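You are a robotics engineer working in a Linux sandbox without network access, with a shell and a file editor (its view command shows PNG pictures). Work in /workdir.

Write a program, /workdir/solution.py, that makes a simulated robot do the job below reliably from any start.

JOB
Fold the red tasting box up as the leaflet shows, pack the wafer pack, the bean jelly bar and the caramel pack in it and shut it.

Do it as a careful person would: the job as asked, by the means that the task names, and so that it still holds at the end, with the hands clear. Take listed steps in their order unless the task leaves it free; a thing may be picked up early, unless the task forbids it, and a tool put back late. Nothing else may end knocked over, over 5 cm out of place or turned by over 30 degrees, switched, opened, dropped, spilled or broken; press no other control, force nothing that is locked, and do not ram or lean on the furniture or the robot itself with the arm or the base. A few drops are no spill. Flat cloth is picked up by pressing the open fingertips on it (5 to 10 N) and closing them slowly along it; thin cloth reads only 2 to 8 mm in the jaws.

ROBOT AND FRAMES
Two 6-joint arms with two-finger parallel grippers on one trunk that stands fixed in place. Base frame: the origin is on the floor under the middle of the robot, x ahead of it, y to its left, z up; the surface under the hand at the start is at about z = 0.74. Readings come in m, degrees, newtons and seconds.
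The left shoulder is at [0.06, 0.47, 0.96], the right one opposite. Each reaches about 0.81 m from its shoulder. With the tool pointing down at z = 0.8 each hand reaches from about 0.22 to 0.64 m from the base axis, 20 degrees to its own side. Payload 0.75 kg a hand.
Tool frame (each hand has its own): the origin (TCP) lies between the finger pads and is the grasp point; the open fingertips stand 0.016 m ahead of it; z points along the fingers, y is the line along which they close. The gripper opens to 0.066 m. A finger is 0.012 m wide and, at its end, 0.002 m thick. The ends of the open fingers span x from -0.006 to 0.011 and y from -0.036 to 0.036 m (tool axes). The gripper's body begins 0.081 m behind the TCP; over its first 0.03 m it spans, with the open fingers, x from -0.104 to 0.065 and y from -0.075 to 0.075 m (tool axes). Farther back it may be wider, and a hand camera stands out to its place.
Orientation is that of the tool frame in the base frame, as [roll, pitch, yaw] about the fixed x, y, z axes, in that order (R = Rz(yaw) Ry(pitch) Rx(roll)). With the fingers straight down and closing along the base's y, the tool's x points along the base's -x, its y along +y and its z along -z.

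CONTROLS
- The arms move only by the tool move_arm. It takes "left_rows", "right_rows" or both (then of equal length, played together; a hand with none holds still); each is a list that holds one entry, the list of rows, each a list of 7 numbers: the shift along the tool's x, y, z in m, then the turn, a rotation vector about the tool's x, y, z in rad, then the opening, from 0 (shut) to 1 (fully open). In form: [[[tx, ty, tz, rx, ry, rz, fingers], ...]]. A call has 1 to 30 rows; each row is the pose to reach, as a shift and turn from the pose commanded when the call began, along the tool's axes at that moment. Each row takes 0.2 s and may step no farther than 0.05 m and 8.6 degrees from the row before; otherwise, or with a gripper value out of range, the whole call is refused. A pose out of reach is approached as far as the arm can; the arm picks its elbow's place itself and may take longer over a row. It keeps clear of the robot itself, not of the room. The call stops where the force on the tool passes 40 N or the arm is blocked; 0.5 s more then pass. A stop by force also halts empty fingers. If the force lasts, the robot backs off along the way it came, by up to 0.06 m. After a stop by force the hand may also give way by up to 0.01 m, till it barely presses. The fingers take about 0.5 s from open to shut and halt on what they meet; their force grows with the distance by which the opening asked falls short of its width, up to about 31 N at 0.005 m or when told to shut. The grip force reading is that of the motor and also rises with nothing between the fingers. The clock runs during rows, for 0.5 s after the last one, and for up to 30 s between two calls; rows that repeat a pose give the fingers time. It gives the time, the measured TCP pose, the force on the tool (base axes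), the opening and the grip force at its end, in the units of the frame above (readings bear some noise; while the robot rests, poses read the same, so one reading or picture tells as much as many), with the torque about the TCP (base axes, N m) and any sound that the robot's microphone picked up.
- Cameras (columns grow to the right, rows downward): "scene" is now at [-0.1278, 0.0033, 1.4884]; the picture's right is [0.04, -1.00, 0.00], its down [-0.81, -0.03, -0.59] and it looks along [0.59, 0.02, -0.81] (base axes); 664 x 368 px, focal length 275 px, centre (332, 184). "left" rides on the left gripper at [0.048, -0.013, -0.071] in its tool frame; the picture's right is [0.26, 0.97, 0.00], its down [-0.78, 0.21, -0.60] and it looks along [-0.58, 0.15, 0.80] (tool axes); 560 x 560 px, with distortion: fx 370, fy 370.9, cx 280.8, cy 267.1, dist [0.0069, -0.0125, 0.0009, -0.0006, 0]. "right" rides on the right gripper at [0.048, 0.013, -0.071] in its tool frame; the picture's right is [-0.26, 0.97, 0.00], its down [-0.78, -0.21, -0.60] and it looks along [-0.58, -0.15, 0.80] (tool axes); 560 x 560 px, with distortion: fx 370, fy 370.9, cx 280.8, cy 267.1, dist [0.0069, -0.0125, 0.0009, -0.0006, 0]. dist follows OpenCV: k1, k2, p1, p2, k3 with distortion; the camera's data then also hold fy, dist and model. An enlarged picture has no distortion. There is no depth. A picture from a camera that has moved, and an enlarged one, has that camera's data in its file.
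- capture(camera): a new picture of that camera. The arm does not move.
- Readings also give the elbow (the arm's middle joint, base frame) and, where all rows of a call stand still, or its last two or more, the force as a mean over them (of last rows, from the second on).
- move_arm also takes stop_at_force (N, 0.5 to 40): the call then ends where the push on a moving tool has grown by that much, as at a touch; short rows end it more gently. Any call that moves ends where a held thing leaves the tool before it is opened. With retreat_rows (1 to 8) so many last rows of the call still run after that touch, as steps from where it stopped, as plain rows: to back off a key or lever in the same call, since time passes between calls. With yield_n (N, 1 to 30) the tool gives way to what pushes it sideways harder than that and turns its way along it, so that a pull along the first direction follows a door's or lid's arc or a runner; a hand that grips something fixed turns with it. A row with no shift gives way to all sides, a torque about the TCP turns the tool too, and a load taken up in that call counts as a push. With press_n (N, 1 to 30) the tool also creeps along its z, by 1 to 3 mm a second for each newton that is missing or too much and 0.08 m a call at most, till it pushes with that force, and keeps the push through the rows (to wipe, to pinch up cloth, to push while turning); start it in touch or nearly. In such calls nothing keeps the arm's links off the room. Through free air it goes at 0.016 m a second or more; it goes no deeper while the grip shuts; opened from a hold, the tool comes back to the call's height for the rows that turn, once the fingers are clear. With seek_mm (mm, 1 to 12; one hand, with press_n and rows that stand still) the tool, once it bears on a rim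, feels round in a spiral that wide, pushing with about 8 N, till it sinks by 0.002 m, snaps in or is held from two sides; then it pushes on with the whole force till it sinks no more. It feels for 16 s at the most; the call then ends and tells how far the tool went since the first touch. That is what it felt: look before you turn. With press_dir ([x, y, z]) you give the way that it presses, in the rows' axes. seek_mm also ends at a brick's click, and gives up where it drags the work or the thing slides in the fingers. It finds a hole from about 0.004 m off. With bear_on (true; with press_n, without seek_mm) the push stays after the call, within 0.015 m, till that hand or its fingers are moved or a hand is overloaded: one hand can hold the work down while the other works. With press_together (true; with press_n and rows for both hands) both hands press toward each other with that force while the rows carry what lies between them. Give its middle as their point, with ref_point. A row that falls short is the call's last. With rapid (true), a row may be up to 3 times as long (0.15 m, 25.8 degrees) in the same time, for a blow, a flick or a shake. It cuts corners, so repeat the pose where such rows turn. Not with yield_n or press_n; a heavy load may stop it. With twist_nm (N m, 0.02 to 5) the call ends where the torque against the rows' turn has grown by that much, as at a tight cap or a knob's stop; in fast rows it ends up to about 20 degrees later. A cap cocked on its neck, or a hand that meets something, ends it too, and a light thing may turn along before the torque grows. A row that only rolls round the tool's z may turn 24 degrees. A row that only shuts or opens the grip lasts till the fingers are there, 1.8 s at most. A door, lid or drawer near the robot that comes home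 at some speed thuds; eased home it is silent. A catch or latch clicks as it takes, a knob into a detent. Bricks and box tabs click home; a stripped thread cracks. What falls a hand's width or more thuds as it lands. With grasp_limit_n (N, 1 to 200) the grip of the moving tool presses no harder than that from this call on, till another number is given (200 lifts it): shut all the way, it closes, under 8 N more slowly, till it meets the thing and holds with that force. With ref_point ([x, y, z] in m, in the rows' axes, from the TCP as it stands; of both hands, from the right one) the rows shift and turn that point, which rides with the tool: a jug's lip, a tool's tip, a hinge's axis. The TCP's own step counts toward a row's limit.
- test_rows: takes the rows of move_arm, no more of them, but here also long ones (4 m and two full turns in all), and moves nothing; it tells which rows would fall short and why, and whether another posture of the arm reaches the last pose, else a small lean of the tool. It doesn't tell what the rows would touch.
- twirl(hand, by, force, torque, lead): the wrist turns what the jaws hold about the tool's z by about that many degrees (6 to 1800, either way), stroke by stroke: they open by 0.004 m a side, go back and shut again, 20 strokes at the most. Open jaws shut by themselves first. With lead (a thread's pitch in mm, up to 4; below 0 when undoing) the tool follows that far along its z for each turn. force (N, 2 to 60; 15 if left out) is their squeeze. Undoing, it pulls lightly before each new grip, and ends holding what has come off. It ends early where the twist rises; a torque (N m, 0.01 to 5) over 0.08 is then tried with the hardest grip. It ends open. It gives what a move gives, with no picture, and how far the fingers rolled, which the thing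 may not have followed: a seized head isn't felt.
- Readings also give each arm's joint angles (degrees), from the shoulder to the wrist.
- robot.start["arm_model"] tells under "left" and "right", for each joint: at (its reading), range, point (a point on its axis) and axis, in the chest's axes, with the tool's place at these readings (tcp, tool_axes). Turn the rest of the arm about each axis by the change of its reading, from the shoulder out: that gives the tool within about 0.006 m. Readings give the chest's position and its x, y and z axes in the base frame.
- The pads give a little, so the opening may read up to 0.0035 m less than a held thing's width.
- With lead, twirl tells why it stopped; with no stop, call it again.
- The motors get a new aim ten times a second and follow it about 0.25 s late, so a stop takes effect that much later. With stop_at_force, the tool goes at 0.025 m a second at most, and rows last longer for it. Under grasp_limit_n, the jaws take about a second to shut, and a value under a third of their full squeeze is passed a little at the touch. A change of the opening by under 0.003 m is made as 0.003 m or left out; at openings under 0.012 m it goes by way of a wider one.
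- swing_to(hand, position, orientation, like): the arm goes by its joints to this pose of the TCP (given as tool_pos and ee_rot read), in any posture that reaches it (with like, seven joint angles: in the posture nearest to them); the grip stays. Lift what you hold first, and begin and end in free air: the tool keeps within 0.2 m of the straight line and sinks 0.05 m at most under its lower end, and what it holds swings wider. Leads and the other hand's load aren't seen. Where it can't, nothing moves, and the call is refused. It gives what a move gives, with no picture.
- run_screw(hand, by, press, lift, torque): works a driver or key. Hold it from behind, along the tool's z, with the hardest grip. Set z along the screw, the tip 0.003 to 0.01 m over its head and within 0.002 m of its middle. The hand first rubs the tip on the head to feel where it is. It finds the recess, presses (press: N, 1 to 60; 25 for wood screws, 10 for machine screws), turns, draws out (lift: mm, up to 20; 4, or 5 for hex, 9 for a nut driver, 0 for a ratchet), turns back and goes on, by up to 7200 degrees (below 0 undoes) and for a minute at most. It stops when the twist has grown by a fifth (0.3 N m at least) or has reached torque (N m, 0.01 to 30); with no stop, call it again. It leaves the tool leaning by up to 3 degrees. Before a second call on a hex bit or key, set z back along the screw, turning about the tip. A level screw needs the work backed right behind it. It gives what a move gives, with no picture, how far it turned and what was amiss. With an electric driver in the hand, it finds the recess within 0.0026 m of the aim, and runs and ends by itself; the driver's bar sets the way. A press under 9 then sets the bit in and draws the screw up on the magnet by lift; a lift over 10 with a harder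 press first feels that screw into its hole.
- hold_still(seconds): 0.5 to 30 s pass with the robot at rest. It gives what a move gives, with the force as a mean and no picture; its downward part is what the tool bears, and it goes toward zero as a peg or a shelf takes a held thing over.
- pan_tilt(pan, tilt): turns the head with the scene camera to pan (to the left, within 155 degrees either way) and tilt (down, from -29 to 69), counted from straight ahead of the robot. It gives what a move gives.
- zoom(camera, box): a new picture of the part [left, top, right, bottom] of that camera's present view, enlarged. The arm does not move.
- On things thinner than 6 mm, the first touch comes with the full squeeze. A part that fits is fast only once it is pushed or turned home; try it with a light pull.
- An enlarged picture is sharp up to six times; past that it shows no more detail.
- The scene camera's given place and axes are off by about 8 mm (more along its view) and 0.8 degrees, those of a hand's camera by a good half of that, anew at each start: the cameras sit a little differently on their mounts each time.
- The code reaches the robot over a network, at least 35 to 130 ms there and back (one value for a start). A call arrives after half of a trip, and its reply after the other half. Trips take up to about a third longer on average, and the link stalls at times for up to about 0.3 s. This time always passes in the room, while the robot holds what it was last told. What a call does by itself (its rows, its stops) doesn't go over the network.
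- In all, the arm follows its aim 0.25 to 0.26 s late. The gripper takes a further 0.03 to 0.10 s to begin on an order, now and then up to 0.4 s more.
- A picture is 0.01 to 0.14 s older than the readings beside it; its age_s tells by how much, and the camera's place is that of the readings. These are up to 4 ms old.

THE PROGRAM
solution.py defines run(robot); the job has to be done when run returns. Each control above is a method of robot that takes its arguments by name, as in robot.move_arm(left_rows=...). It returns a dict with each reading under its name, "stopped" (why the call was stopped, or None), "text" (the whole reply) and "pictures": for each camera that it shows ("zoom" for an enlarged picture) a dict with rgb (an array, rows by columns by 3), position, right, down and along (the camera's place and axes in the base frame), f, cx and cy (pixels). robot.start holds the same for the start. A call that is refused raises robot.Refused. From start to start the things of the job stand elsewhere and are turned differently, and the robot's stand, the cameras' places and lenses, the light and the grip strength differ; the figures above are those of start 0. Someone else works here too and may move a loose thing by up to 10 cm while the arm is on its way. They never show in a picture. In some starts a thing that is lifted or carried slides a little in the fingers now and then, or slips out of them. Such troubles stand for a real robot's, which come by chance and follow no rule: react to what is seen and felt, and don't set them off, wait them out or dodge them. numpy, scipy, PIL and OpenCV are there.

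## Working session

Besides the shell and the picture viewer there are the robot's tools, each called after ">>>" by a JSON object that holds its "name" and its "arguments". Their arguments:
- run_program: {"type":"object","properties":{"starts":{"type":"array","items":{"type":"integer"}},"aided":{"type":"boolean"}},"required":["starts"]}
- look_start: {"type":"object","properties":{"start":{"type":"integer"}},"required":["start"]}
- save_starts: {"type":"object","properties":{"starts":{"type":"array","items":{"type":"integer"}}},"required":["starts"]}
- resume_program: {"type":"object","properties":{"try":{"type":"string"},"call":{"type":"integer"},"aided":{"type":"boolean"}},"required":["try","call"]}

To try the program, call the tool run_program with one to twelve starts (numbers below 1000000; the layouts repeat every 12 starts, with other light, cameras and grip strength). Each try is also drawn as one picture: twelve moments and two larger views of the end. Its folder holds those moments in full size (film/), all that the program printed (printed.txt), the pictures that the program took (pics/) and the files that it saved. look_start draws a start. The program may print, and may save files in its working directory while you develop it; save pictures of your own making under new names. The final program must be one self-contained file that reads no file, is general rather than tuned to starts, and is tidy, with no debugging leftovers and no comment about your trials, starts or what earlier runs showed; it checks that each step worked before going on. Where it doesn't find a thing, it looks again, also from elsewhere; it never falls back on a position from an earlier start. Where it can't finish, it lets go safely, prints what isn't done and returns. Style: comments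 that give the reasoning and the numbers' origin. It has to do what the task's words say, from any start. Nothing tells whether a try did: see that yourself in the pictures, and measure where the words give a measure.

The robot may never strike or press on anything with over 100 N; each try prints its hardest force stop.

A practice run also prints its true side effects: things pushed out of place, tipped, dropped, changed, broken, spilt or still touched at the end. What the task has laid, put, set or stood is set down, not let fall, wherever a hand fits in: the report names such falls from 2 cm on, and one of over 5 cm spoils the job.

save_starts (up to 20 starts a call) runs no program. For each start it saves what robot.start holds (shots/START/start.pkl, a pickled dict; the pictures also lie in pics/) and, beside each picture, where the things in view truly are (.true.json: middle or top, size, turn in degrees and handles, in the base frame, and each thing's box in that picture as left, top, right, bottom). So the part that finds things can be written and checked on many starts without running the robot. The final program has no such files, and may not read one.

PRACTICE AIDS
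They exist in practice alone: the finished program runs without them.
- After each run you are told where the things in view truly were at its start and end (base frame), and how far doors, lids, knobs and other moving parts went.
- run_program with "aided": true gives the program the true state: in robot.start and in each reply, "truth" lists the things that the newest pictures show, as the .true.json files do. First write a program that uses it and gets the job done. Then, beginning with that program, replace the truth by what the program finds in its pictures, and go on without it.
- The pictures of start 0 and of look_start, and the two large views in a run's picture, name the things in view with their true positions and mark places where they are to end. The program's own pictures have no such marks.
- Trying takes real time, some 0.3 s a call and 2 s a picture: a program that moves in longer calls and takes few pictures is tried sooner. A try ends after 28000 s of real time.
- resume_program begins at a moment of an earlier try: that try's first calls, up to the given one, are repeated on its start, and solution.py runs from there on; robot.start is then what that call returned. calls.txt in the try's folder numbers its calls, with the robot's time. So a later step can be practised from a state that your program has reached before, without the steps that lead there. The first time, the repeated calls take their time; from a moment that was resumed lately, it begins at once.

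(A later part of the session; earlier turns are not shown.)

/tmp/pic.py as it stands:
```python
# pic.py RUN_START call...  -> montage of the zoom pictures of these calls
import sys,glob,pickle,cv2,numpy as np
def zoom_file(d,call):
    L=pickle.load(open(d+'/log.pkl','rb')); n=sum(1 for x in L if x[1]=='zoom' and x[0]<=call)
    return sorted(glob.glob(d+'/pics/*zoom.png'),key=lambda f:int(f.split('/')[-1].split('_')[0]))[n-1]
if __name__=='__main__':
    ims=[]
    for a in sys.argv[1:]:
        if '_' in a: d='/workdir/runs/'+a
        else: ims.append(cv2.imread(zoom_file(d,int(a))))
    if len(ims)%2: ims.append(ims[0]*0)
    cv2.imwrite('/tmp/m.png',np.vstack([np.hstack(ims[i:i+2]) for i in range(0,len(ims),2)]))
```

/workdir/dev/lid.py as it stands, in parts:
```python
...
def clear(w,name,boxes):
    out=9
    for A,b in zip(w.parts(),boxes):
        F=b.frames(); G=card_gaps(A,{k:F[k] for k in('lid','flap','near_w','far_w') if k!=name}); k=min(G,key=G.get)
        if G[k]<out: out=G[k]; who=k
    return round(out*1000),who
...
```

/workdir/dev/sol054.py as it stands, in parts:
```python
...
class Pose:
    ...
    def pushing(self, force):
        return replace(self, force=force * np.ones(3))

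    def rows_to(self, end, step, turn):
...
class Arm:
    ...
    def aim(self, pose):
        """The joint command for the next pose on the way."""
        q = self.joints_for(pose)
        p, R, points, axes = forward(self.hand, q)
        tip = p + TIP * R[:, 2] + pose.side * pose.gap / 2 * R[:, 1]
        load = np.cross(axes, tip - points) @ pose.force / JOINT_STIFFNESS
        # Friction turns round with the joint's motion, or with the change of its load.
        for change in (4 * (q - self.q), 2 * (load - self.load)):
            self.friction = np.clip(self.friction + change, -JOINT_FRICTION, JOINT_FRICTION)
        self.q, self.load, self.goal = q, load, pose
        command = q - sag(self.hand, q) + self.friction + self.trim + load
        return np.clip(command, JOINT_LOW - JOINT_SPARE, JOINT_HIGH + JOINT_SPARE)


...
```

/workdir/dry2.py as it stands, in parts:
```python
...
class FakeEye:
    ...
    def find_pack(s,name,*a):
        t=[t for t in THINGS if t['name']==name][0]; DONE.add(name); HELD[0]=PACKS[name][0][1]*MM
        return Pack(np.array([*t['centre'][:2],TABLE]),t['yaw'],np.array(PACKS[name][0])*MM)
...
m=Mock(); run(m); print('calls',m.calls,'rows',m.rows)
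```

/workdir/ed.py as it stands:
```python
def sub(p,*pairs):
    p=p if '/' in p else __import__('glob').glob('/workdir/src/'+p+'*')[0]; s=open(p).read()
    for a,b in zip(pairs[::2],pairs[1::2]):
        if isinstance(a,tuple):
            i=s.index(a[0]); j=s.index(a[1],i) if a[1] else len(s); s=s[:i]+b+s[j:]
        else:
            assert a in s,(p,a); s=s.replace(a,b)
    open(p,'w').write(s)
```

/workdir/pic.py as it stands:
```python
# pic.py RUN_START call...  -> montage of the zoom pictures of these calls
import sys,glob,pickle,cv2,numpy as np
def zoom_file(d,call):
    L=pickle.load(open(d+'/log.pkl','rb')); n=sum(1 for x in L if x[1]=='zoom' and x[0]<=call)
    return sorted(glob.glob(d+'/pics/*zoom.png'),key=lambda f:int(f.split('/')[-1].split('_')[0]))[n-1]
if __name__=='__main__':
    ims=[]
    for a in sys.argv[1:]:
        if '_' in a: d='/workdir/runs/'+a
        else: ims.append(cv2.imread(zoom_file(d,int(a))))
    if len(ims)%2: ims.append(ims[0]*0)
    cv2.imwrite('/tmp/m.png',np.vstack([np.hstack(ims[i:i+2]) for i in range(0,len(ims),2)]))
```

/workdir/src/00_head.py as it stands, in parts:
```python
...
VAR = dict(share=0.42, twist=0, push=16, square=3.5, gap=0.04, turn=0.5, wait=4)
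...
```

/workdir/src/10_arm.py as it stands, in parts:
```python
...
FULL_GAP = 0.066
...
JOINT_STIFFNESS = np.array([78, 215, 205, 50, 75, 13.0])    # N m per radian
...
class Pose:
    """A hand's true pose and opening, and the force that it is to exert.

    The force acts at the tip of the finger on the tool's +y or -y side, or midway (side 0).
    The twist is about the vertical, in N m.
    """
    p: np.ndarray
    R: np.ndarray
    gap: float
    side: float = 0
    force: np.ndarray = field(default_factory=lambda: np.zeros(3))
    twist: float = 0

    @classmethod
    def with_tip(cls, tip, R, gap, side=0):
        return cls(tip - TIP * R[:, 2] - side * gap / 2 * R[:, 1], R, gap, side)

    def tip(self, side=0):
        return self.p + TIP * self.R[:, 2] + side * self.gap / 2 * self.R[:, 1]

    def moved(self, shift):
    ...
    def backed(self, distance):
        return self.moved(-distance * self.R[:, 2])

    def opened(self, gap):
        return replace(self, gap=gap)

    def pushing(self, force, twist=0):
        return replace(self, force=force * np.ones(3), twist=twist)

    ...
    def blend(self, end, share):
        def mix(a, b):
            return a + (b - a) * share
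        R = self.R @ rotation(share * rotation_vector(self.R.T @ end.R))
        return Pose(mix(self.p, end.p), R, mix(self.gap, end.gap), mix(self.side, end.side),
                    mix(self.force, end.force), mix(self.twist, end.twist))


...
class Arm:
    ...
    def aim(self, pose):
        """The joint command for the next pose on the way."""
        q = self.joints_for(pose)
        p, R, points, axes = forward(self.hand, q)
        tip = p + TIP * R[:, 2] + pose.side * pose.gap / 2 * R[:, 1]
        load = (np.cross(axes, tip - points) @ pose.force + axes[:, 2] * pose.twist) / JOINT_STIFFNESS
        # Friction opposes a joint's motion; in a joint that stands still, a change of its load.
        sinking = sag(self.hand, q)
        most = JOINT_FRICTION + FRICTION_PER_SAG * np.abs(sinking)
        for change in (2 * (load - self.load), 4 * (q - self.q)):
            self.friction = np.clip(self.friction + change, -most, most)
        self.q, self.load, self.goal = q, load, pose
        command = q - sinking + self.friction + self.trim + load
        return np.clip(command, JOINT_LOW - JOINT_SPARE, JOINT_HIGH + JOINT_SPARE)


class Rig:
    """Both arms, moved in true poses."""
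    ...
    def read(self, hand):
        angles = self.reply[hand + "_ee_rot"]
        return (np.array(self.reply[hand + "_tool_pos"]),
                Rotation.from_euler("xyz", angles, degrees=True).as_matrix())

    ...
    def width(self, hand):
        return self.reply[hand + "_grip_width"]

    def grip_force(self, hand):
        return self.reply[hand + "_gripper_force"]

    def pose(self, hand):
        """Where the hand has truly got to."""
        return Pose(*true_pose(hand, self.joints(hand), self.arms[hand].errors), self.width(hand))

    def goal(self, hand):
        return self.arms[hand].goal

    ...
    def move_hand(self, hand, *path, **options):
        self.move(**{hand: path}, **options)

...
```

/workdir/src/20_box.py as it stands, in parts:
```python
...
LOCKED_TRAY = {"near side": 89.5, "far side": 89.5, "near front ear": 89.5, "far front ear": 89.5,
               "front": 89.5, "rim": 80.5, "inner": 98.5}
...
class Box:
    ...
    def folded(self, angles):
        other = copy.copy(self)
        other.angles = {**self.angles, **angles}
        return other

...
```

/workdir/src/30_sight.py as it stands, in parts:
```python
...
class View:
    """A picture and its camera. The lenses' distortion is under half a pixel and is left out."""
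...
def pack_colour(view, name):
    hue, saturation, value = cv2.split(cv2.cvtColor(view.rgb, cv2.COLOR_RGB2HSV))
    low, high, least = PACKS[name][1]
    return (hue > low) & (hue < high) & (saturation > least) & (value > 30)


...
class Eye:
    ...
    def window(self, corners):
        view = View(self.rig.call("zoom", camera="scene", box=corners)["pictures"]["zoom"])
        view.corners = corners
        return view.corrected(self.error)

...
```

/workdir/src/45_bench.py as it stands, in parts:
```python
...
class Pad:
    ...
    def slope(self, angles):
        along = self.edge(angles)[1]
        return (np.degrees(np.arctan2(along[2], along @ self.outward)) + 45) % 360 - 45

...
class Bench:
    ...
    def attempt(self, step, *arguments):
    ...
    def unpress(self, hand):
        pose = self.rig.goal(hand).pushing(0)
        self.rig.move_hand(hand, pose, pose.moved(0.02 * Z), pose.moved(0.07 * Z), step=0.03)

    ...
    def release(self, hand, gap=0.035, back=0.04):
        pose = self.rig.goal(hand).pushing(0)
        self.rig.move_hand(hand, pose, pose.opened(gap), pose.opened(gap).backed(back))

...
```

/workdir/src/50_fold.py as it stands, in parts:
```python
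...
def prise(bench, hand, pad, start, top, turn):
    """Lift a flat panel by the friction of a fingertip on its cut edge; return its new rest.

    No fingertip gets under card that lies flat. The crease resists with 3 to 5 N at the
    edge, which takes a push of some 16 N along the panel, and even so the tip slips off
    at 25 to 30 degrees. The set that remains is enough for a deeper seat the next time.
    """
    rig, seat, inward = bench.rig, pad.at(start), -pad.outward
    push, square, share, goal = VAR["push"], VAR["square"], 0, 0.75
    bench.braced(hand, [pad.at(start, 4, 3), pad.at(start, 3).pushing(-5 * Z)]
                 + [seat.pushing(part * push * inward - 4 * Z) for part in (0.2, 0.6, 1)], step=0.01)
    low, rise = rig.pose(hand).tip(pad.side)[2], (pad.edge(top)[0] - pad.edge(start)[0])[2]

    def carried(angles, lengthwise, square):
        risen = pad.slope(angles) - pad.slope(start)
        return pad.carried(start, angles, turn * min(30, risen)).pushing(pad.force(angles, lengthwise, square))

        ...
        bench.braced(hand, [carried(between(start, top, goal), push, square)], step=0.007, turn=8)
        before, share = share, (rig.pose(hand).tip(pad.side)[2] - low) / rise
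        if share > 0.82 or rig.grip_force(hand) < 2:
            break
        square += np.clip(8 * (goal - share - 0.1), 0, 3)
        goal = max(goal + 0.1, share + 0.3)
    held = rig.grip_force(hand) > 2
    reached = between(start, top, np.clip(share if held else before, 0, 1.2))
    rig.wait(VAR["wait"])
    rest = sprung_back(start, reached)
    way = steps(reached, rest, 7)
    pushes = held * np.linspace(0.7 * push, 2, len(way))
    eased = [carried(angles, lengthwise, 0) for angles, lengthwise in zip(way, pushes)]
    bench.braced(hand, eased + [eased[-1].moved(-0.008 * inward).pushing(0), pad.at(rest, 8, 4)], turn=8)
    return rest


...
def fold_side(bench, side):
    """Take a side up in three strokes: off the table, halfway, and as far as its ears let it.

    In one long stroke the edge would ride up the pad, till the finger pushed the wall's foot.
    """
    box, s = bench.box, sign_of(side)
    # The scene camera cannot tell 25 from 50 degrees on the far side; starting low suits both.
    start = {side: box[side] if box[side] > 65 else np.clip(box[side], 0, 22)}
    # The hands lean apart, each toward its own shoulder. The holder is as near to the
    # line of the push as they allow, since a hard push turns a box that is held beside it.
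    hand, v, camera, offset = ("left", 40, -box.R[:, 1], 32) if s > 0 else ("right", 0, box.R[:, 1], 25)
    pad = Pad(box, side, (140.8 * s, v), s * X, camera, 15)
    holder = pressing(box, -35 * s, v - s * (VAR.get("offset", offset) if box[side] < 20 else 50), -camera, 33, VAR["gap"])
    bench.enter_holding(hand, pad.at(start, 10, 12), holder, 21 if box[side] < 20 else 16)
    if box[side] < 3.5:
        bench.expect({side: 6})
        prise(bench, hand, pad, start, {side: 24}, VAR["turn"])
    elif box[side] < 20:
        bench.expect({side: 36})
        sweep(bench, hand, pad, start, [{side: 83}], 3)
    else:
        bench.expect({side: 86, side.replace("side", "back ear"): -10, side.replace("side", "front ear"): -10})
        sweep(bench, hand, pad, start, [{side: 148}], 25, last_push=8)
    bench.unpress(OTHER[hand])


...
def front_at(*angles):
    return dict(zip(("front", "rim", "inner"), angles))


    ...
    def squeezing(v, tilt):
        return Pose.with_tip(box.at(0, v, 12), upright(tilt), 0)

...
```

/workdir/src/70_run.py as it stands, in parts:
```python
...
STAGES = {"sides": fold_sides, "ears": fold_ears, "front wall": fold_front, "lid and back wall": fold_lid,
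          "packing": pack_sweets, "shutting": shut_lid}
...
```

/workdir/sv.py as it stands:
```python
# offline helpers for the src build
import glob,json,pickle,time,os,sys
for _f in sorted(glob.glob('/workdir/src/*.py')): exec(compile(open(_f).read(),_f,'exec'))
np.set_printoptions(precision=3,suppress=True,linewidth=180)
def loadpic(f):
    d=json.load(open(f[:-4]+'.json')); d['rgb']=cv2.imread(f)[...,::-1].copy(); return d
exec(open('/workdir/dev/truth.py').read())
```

```bash
cd /workdir && grep -hE "^## .*raise_fron|send<braced.* fr=[45]. " runs/054_start{0,5,7}/log.txt | cut -c1-150; python3 - <<'E'
from ed import sub
import shutil
for f in ('00_head.py','45_bench.py'): shutil.copy('src.bak055/'+f,'src/'+f)
sub('10','''    The twist is about the vertical, in N m.
''','','''    twist: float = 0
''','','''force, twist=0):
        return replace(self, force=force * np.ones(3), twist=twist)''','''force):
        return replace(self, force=force * np.ones(3))''',', mix(self.twist, end.twist))',')',
'''load = (np.cross(axes, tip - points) @ pose.force + axes[:, 2] * pose.twist) / JOINT_STIFFNESS''','''load = np.cross(axes, tip - points) @ pose.force / JOINT_STIFFNESS''')
sub('50','VAR["push"], VAR["square"], 0','16, 4, 0','VAR.get("offset", offset)','25','VAR["gap"]','0.04','VAR["wait"]','4','VAR["turn"]','0.25',
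'''hand, v, camera, offset = ("left", 40, -box.R[:, 1], 32) if s > 0 else ("right", 0, box.R[:, 1], 25)''','''hand, v, camera = ("left", 40, -box.R[:, 1]) if s > 0 else ("right", 0, box.R[:, 1])''')
E
cat > dev/x2.py <<'E'
_send=Rig.send
def send(rig,hands,commands,options):
    f=sys._getframe(1)
    while f and f.f_code.co_name!='roll_front': f=f.f_back
    return _send(rig,hands,commands[:2] if f and hands==['right'] and len(commands)>3 else commands,options)
Rig.send=send
def fold_front(bench): bench.attempt(roll_front)
STAGES.clear(); STAGES['x']=fold_front
E
python3 dry2.py 5 | head; ./mk2 resume=055_start3:329 x2.py
```

```text
387 send<braced L e0,0,-1 w20.0 g0.1 F24 R e-1,2,0 w39.6 g0.0 F6 | 367,23,3.4 nf=88 ff=86 fr=50 rim=17 in=6
## 393 raise_fron>363,24,2.8 fr=49 rim=14 in=9 ERR in+4
472 send<braced L e-2,-2,-2 w20.0 g0.1 F23 R e1,0,-1 w39.5 g0.1 F6 | 360,25,-1.2 nf=87 ff=87 fr=47 rim=17 in=4
## 478 raise_fron>364,31,-0.6 fr=46 rim=13 in=10 ERR rim-4 in+6
400 send<braced L e0,0,-2 w20.0 g0.1 F24 R e-1,1,0 w40.0 g0.0 F5 | 361,19,2.4 nf=86 ff=87 fr=44 rim=28 in=1
## 406 raise_fron>365,21,2.7 fr=44 rim=17 in=14 ERR rim-11 in+12
fold_ear near back ear {'CMDplate': 18, 'hands': 11} lJ6=-160
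fold_ear near front ear {} rJ6=165
overbend_wing near wing {'CMDplate': 16} 
raise_back {} lJ5=118 lJ6=167
put_in caramel pack {'lean l': 5} 
The box is folded, packed and shut.
calls 336 rows 1686
1824 lines
```

>>> {"name": "resume_program", "arguments": {"try": "055_start3", "call": 329, "aided": true}}

```text
start 3: the program ran to its end; ended at 655 s after 52 calls; force stops 0; side effects: none; picture: runs/058_start3/film.png
truly, at the start (base frame, m): red tasting box middle [0.426, 0.019, 0.741], turned 23.0 degrees; wafer pack middle [0.552, -0.27, 0.75], turned 4.0 degrees; red tasting box inside top [0.426, 0.021, 0.743], turned 23.0 degrees; bean jelly bar middle [0.394, -0.242, 0.75], turned -25.0 degrees; caramel pack middle [0.487, 0.396, 0.749], turned -10.0 degrees; red tasting box left front ear middle [0.36, -0.125, 0.741], turned to -0.0 degrees (shut 90.0, open 0.0); red tasting box inner wall middle [0.488, -0.13, 0.741], turned to -0.0 degrees (shut 90.0, open 0.0); red tasting box wall top middle [0.478, -0.105, 0.741], turned to -0.0 degrees (shut 90.0, open 0.0); red tasting box front wall middle [0.467, -0.079, 0.741], turned to -0.0 degrees (shut 90.0, open 0.0); red tasting box left side middle [0.319, -0.025, 0.741], turned to 0.0 degrees (shut 90.0, open 0.0); red tasting box lid middle [0.347, 0.21, 0.741], turned to -0.0 degrees (shut 90.0, open 0.0); red tasting box left lid wing middle [0.248, 0.173, 0.741], turned to 0.0 degrees (shut 90.0, open 0.0); red tasting box back wall middle [0.386, 0.117, 0.741], turned to -0.0 degrees (shut 90.0, open 0.0); red tasting box left back ear middle [0.279, 0.072, 0.741], turned to 0.0 degrees (shut 90.0, open 0.0); red tasting box lid flap middle [0.31, 0.3, 0.741], turned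 to 0.0 degrees (shut 90.0, open 0.0); red tasting box right front ear middle [0.575, -0.036, 0.741], turned to -0.0 degrees (shut 90.0, open 0.0)
truly, at the end (base frame, m): red tasting box middle [0.376, 0.031, 0.741], turned 0.0 degrees; wafer pack middle [0.552, -0.27, 0.75], turned 4.0 degrees; red tasting box inside top [0.376, 0.033, 0.743], turned 0.0 degrees; bean jelly bar middle [0.394, -0.242, 0.75], turned -25.0 degrees; caramel pack middle [0.487, 0.396, 0.749], turned -10.0 degrees; short divider middle [0.307, -0.47, 0.762], turned -90.0 degrees; short divider middle [0.343, -0.47, 0.762], turned -90.0 degrees; short divider middle [0.379, -0.47, 0.762], turned -90.0 degrees; short divider stand middle [0.343, -0.47, 0.748], turned -90.0 degrees; red tasting box lid flap middle [0.375, 0.335, 0.742], turned to 0.1 degrees (shut 90.0, open 0.0); clear cover middle [0.52, -0.47, 0.775], turned -90.0 degrees; red tasting box left lid wing middle [0.27, 0.241, 0.742], turned to 0.1 degrees (shut 90.0, open 0.0); red tasting box lid middle [0.376, 0.238, 0.741], turned to 0.0 degrees (shut 90.0, open 0.0); long divider middle [0.317, -0.76, 0.762], turned -90.0 degrees; red tasting box right lid wing middle [0.481, 0.242, 0.742], turned to 0.1 degrees (shut 90.0, open 0.0); long divider middle [0.353, -0.76, 0.762], turned -90.0 degrees
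truly, parts that move: red tasting box left front ear turns from 90 (shut) to 0 (open) degrees: -0 at the start, -38.5 to 147.2 on the way, 87.1 at the end; red tasting box inner wall turns from 90 (shut) to 0 (open) degrees: -0 at the start, -0 to 103.2 on the way, 42.2 at the end; red tasting box wall top turns from 90 (shut) to 0 (open) degrees: -0 at the start, -10 to 22.3 on the way, 0 at the end; red tasting box front wall turns from 90 (shut) to 0 (open) degrees: -0 at the start, -0.1 to 90.6 on the way, 51.5 at the end; red tasting box left side turns from 90 (shut) to 0 (open) degrees: 0 at the start, 0 to 149.1 on the way, 86.7 at the end; red tasting box lid turns from 90 (shut) to 0 (open) degrees: -0 at the start, -0.6 to 0.1 on the way, 0 at the end; red tasting box left lid wing turns from 90 (shut) to 0 (open) degrees: 0 at the start, 0 to 0.2 on the way, 0.1 at the end; red tasting box back wall turns from 90 (shut) to 0 (open) degrees: -0 at the start, -0.3 to 3.8 on the way, -0 at the end
333 >380,12,0.3  off +3.2,-2.9,+0.1 ERR N+87 F+86 nb+88 fb+86 nf+85 ff+85 fr+47 rim+15 in-8
381 roll_front>380,33,0.4 rim=9 in=37 ERR rim+9 in-6 +0.6,+4.9,+0.2
The box is folded, packed and shut.
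```

```bash
cd /workdir; grep -E "roll_front|release" runs/058_start3/log.txt | cut -c1-150 | sed 's/send<roll_front//' | head -28
```

```text
== roll_front ()
## 381 roll_front>380,33,0.4 rim=9 in=37 ERR rim+9 in-6 +0.6,+4.9,+0.2
```

```bash
cd /workdir && grep -E "^3[4-7]" runs/058_start3/log.txt | cut -c1-130 | sed 's/send<//' | head -28
```

```text
340 send R e-2,-51,71 w52.2 g0.1 F9 | 376,10,0.0 ff=87 fr=70 rim=6 in=25
341 send R e-1,-20,67 w52.4 g0.1 F10 | 376,9,0.0 nf=89 ff=89 fr=88 rim=8 in=30
342 send R e-1,-3,53 w54.7 g0.0 F12 | 376,9,0.0 nf=90 ff=91 fr=91 rim=17 in=46
343 send R e0,3,39 w57.8 g0.0 F12 | 376,9,0.0 rim=22 in=62
344 send R e0,4,24 w60.8 g0.9 F11 | 376,9,0.0 in=82
345 send R e0,1,12 w60.8 g0.8 F10 | 376,9,0.0 in=103
346 send R e0,-6,-1 w56.0 g0.2 F11 | 376,10,0.0 nf=87 ff=86 fr=52 rim=8 in=50
347 send R e2,-10,-5 w48.2 g0.0 F12 | 376,10,0.0 fr=55
348 send R e4,-12,-6 w34.6 g0.4 F14 | 376,9,0.0 fr=65
349 send R e5,-10,2 w3.1 g32.3 F19 | 376,9,0.1 nf=89 ff=89 fr=87 rim=-0 in=22
350 send R e4,-5,2 w2.9 g33.5 F8 | 376,9,0.1 nf=88 ff=88 fr=80
351 send R e5,-9,2 w2.9 g32.6 F8 | 376,9,0.1 nf=88 ff=87 fr=73
352 send R e5,-10,2 w2.7 g33.2 F20 | 376,9,0.1 nf=88 ff=88 fr=79
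353 send R e5,-7,2 w2.7 g33.1 F17 | 376,9,0.1 ff=89 fr=85
354 send R e5,-6,2 w2.7 g32.7 F16 | 376,9,0.1 fr=88
355 send R e5,-4,3 w2.5 g32.7 F10 | 376,9,0.1 ff=89 fr=83
356 send R e5,-7,2 w2.5 g33.4 F7 | 376,9,0.1 nf=88 ff=88 fr=77 rim=-4
357 send R e5,-8,2 w2.5 g33.5 F8 | 376,9,0.2 fr=74 rim=-6 in=24
358 send R e5,-10,2 w2.5 g33.1 F20 | 376,10,0.1 nf=88 ff=88 fr=80
359 send R e5,-7,3 w2.5 g33.4 F17 | 376,10,0.1 nf=89 ff=89 fr=86
360 send R e5,-5,2 w2.3 g32.7 F16 | 376,10,0.1 fr=90
361 send R e5,-4,3 w2.3 g33.0 F9 | 376,10,0.1 ff=89 fr=84
362 send R e5,-6,2 w2.2 g32.9 F6 | 376,10,0.2 ff=88 fr=79 rim=-9 in=26
363 send R e6,-8,2 w2.2 g33.1 F5 | 376,10,0.3 fr=76
364 send R e6,-9,2 w2.3 g33.0 F19 | 376,10,0.3 ff=88 fr=81
365 send R e6,-6,3 w2.2 g33.2 F17 | 376,10,0.3 nf=89 ff=89 fr=88
366 send R e6,-5,3 w2.3 g32.8 F18 | 377,10,0.3 ff=90 fr=90
367 send R e6,-3,3 w2.2 g33.1 F10 | 376,10,0.3 nf=89 ff=89 fr=85 in=25
```

```bash
cd /workdir && for s in 0 5 7; do awk '/^== raise_front/{f=1} /^== fold_lid/{f=0} f' runs/054_start$s/log.txt | grep -E "rim=|in=|click" | sed -E 's/ L e\S+ w\S+ g\S+ F\S+//; s/send<//; s/ (N|F|nf|ff)=[0-9]+//g; s/\| [0-9,.-]+//' | cut -c1-75 | tr '\n' ';'; echo; echo; done; diff <(sed -n '/^def prise/,/^def sign_of/p' dev/sol054.py) <(sed -n '/^def prise/,/^def sign_of/p' src/50_fold.py) | grep '^<'
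```

```text
378 braced R e7,5,4 w47.3 g7.8 F25  fr=3 rim=7 in=7;379 braced R e6,3,-1 w46.9 g5.3 F21  fr=5 rim=13 in=12;380 braced R e6,0,-7 w46.6 g5.9 F22  rim=16 in=15;381 braced R e4,2,-8 w46.6 g5.5 F20  fr=-0 rim=31 in=17;382 wait<prise  rim=33;383 braced R e0,3,-1 w45.1 g0.1 F11  rim=11 in=3;384 braced R e0,7,5 w47.3 g7.2 F18  rim=12;385 braced R e0,-2,1 w16.1 g11.5 F18  fr=91 rim=34 in=12;387 braced R e-1,2,0 w39.6 g0.0 F6  fr=50 rim=17 in=6;## 393 raise_fron>363,24,2.8 fr=49 rim=14 in=9 ERR in+4;410 roll_front R e1,-1,4 w35.2 g2.5 F10  fr=90 rim=98 in=58;411 roll_front R e2,-6,3 w8.4 g31.1 F14  rim=69 in=111;412 roll_front R e2,0,2 w11.9 g31.3 F13  fr=90 rim=67 in=110;413 roll_front R e2,-2,1 w8.6 g30.6 F16  fr=90 rim=80 in=101 heard: click, ;415 release R e1,-2,-1 w26.4 g0.0 F6  rim=79 in=100;## 421 roll_front>366,13,0.3 fr=89 rim=81 in=97 ERR nf-4 ff-4;

460 braced R e1,8,2 w46.7 g6.0 F22  fr=4 rim=5 in=4;461 braced R e-3,8,-4 w46.6 g5.5 F22  fr=5 rim=8 in=8;462 braced R e-5,8,-6 w46.7 g5.9 F21  fr=6 rim=10 in=10;463 braced R e-6,8,-6 w46.7 g5.3 F20  rim=13 in=12;464 braced R e-6,6,-9 w46.7 g6.2 F20  fr=5 rim=15 in=14;465 braced R e-6,8,-7 w46.7 g6.1 F20  rim=19 in=15;466 braced R e-6,12,-6 w46.6 g5.5 F19  fr=-0 rim=34;467 wait<prise  rim=35;468 braced R e0,1,0 w45.1 g0.3 F11  rim=9 in=0;469 braced R e-5,15,7 w46.3 g4.2 F14  rim=13 in=1;470 braced R e3,2,4 w14.4 g4.5 F14  fr=89 rim=30 in=8;472 braced R e1,0,-1 w39.5 g0.1 F6  fr=47 rim=17 in=4;## 478 raise_fron>364,31,-0.6 fr=46 rim=13 in=10 ERR rim-4 in+6;495 roll_front R e3,0,3 w34.8 g1.7 F11  fr=90 rim=98 in=58;496 roll_front R e4,-6,3 w8.3 g32.9 F14  rim=70 in=110;497 roll_front R e4,0,2 w12.0 g33.3 F14  fr=90 rim=68 in=109;498 roll_front R e3,-3,2 w8.5 g33.1 F18  fr=90 rim=80 in=100 heard: click, ;500 release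 R e2,-2,1 w26.2 g0.0 F5  in=100;## 506 roll_front>367,13,0.4 fr=90 rim=80 in=98 ERR nf-4 ff-4;

391 braced R e2,3,3 w47.4 g7.1 F26  rim=8 in=8;392 braced R e2,2,-2 w47.0 g6.5 F25  rim=15 in=15;393 braced R e2,1,-5 w46.6 g5.9 F19  fr=-0 rim=26;394 braced R e2,0,-7 w47.0 g5.8 F23  rim=31;396 braced R e1,0,1 w45.1 g0.1 F11  rim=11 in=-1;397 braced R e-1,4,6 w47.7 g8.8 F25  rim=13;398 braced R e-1,2,2 w12.9 g0.1 F13  fr=82 rim=54 in=11;400 braced R e-1,1,0 w40.0 g0.0 F5  fr=44 rim=28 in=1;## 406 raise_fron>365,21,2.7 fr=44 rim=17 in=14 ERR rim-11 in+12;412 roll_front R e3,-2,3 w34.0 g1.1 F11  fr=89 rim=97 in=61;413 roll_front R e4,-7,2 w8.5 g32.5 F15  fr=90 rim=69 in=111;414 roll_front R e4,-1,2 w11.5 g32.6 F11  rim=67;415 roll_front R e4,-3,3 w8.5 g33.3 F16  fr=90 rim=81 in=100 heard: click, ;417 release R e3,-1,2 w26.3 g0.1 F5  rim=80 in=99;## 423 roll_front>365,20,2.8 fr=89 rim=93 in=21 ERR nf-5 ff-5 rim+13 in-78;

<     push, square, share = 16, 3, 0
<     # has to be felt for. The gripper's motor reads half of the push.
<     for _ in range(10):
<         bench.braced(hand, [carried(between(start, top, share + lead), push, square) for lead in (0.2, 0.35)], turn=8)
<         if share > 0.85 or rig.grip_force(hand) < 2:
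<         square += share - before < 0.15
<     bench.braced(hand, [pad.at(start, 6), pad.at(start, 3).pushing(-3 * (slope < 12) * Z),
```

```bash
cd /workdir; sed -n '/^535 /,/^543 /p' runs/055_start1/log.txt | cut -c1-100; cat > /tmp/a.py <<'E'
exec(open('/workdir/rp.py').read())
d='/workdir/runs/055_start1'
a,b=[View(loadpic(zoom_file(d,n))) for n in (536,539)]
then,now=pack_colour(a,'wafer pack'),pack_colour(b,'wafer pack')
new=now&~ndimage.binary_dilation(ndimage.binary_closing(then,iterations=4)|then,iterations=4); new=ndimage.binary_opening(new,iterations=1); print(new.sum(),then.sum())
B=b.rgb.copy(); B[new]=(255,0,255)
cv2.imwrite('/tmp/m.png',cv2.resize(np.hstack([a.rgb,B])[...,::-1].astype(np.uint8),None,fx=.75,fy=.75))
E
python3 /tmp/a.py
```

```text
535 window<zoom | 378,11,0.8 
536 window<zoom | 378,11,0.8 
537 swing<put_in R e0,-1,1 w35.4 g0.1 F16 | 379,11,0.9 
538 send<put_in R e-3,-1,-1 w65.9 g0.1 F17 | 379,11,0.9 
539 window<has_moved | 379,11,0.9 
540 send<withdraw R e0,-2,-2 w65.9 g0.1 F21 | 379,11,0.9 
541 send<park R e1,-1,-2 w65.9 g0.0 F6 | 379,11,0.9 
542 swing<park R e0,1,2 w65.9 g0.2 F7 | 378,11,0.8 
543 window<zoom | 378,11,0.8 
161 13969
```

View /tmp/m.png

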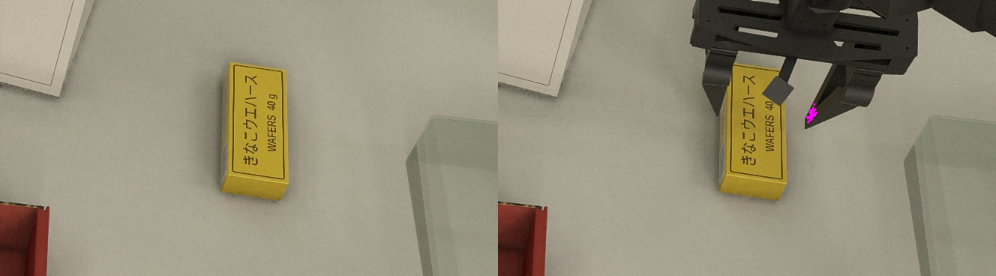

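```bash
cd /workdir && python3 - <<'E'
from ed import sub
sub('30',('''        then, now = colour(before), colour(self.window''','''    def find_pack(self'''),'''        after = self.window(before.corners)
        then, now = colour(before), colour(after)
        # The black fingers take on the colour of what they are near.
        now &= after.rgb.max(axis=2) > 0.6 * np.median(before.rgb[then].max(axis=1))
        new = now & ~ndimage.binary_dilation(ndimage.binary_closing(then, iterations=4) | then, iterations=4)
        return np.count_nonzero(ndimage.binary_opening(new, iterations=1)) > 150

''')
sub('45','''        pose = self.rig.goal(hand).pushing(0)
        self.rig.move_hand(hand, pose, pose.opened(gap), pose.opened(gap).backed(back))''','''        pose = self.rig.goal(hand).pushing(0)
        free = pose.opened(min(FULL_GAP, max(gap, self.rig.width(hand) + 0.015)))
        self.rig.move_hand(hand, pose, free, free.backed(back))''')
sub('50','def prise(bench, hand, pad, start, top, turn):','def prise(bench, hand, pad, start, top, push, turn):',
'''edge, which takes a push of some 16 N along the panel''','''edge, which takes a push of 13 to 16 N along the panel''',
'push, square, share, goal = 16, 4, 0, 0.75','square, share, goal = 4, 0, 0.75',
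'push = min(20, push + 2 * (rig.grip_force(hand) < 6.5))','push += 2 * (rig.grip_force(hand) < 0.4 * min(push, 16) and push < 19)',
'{side: 24}, 0.25)','{side: 24}, 16, 0.25)',
'def sweep(bench, hand, pad, start, stages, seconds, last_push=3.5):','def sweep(bench, hand, pad, start, stages, seconds, most_push=14, last_push=3.5):',
'push = np.interp(slope, (8, 20, 60), (14, 7, 2))','push = min(most_push, np.interp(slope, (8, 20, 60), (14, 7, 2)))',
('''    if pad.slope(start) < 6:
''','''    bench.unpress("left")


def roll'''),'''    # A crease softens as it is bent, and the rim's has to stay ahead of the inner wall's for
    # the roll. A hard push along the wall would favour the latter, so the pushes are light.
    if pad.slope(start) < 6:
        start = prise(bench, "right", pad, start, front_at(0, 19, 18), 13, 0.7)
    sweep(bench, "right", pad, start, [a for a in stages if a["front"] > start["front"]], 3, most_push=8)
''',
('''    # The tabs jam on the floor''','''WINGS = ('''),'''    # The doubled wall reads 8 to 22 mm. Its tabs jam on the floor just short of their
    # slots; rocking the wall walks them in.
    if 0.006 < rig.width("right") < 0.028:
        for tilt in (4, 6, 10, 16):
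            for rocked in (-12, tilt):
                rig.move_hand("right", *[squeezing(-77, rocked)] * 2, turn=4)
            if rig.clicks >= 2:
                bench.box = bench.expected = box.folded(LOCKED_TRAY)
                break
        rig.move_hand("right", *[squeezing(-77, 0).pushing(-6 * Z)] * 2)
    # A wall that has not locked springs up again, and must not be left leaning on a finger.
    bench.release("right", 0.026 if rig.clicks >= 2 else 0.05, 0.1)
    bench.unpress("left")


''')
E
python3 dry2.py 5 | head; sed -n '/^def prise/,/^def sweep/p' src/50_fold.py | sed -n 8,32p
```

```text
fold_ear near back ear {'CMDplate': 18, 'hands': 11} lJ6=-160
fold_ear near front ear {} rJ6=165
roll_front {'r.f:rim': -6, 'r.f:in': -8} 
Stopped: locking the front wall has not worked. Not done: front wall, lid and back wall, packing, shutting.
calls 246 rows 1142
    rig, seat, inward = bench.rig, pad.at(start), -pad.outward
    square, share, goal = 4, 0, 0.75
    bench.braced(hand, [pad.at(start, 4, 3), pad.at(start, 3).pushing(-5 * Z)]
                 + [seat.pushing(part * push * inward - 4 * Z) for part in (0.2, 0.6, 1)], step=0.01)
    low, rise = rig.pose(hand).tip(pad.side)[2], (pad.edge(top)[0] - pad.edge(start)[0])[2]

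    def carried(angles, lengthwise, square):
        risen = pad.slope(angles) - pad.slope(start)
        return pad.carried(start, angles, turn * min(30, risen)).pushing(pad.force(angles, lengthwise, square))

    # Under this push the panel buckles about as readily as the arm gives way, so the height
    # has to be felt for, and briskly, as the tip creeps. The gripper reads half of the push.
    for _ in range(5):
        push += 2 * (rig.grip_force(hand) < 0.4 * min(push, 16) and push < 19)
        bench.braced(hand, [carried(between(start, top, goal), push, square)], step=0.007, turn=8)
        before, share = share, (rig.pose(hand).tip(pad.side)[2] - low) / rise
        if share > 0.82 or rig.grip_force(hand) < 2:
            break
        square += np.clip(8 * (goal - share - 0.1), 0, 3)
        goal = max(goal + 0.1, share + 0.3)
    held = rig.grip_force(hand) > 2
    reached = between(start, top, np.clip(share if held else before, 0, 1.2))
    rig.wait(4)
    rest = sprung_back(start, reached)
    way = steps(reached, rest, 7)
```

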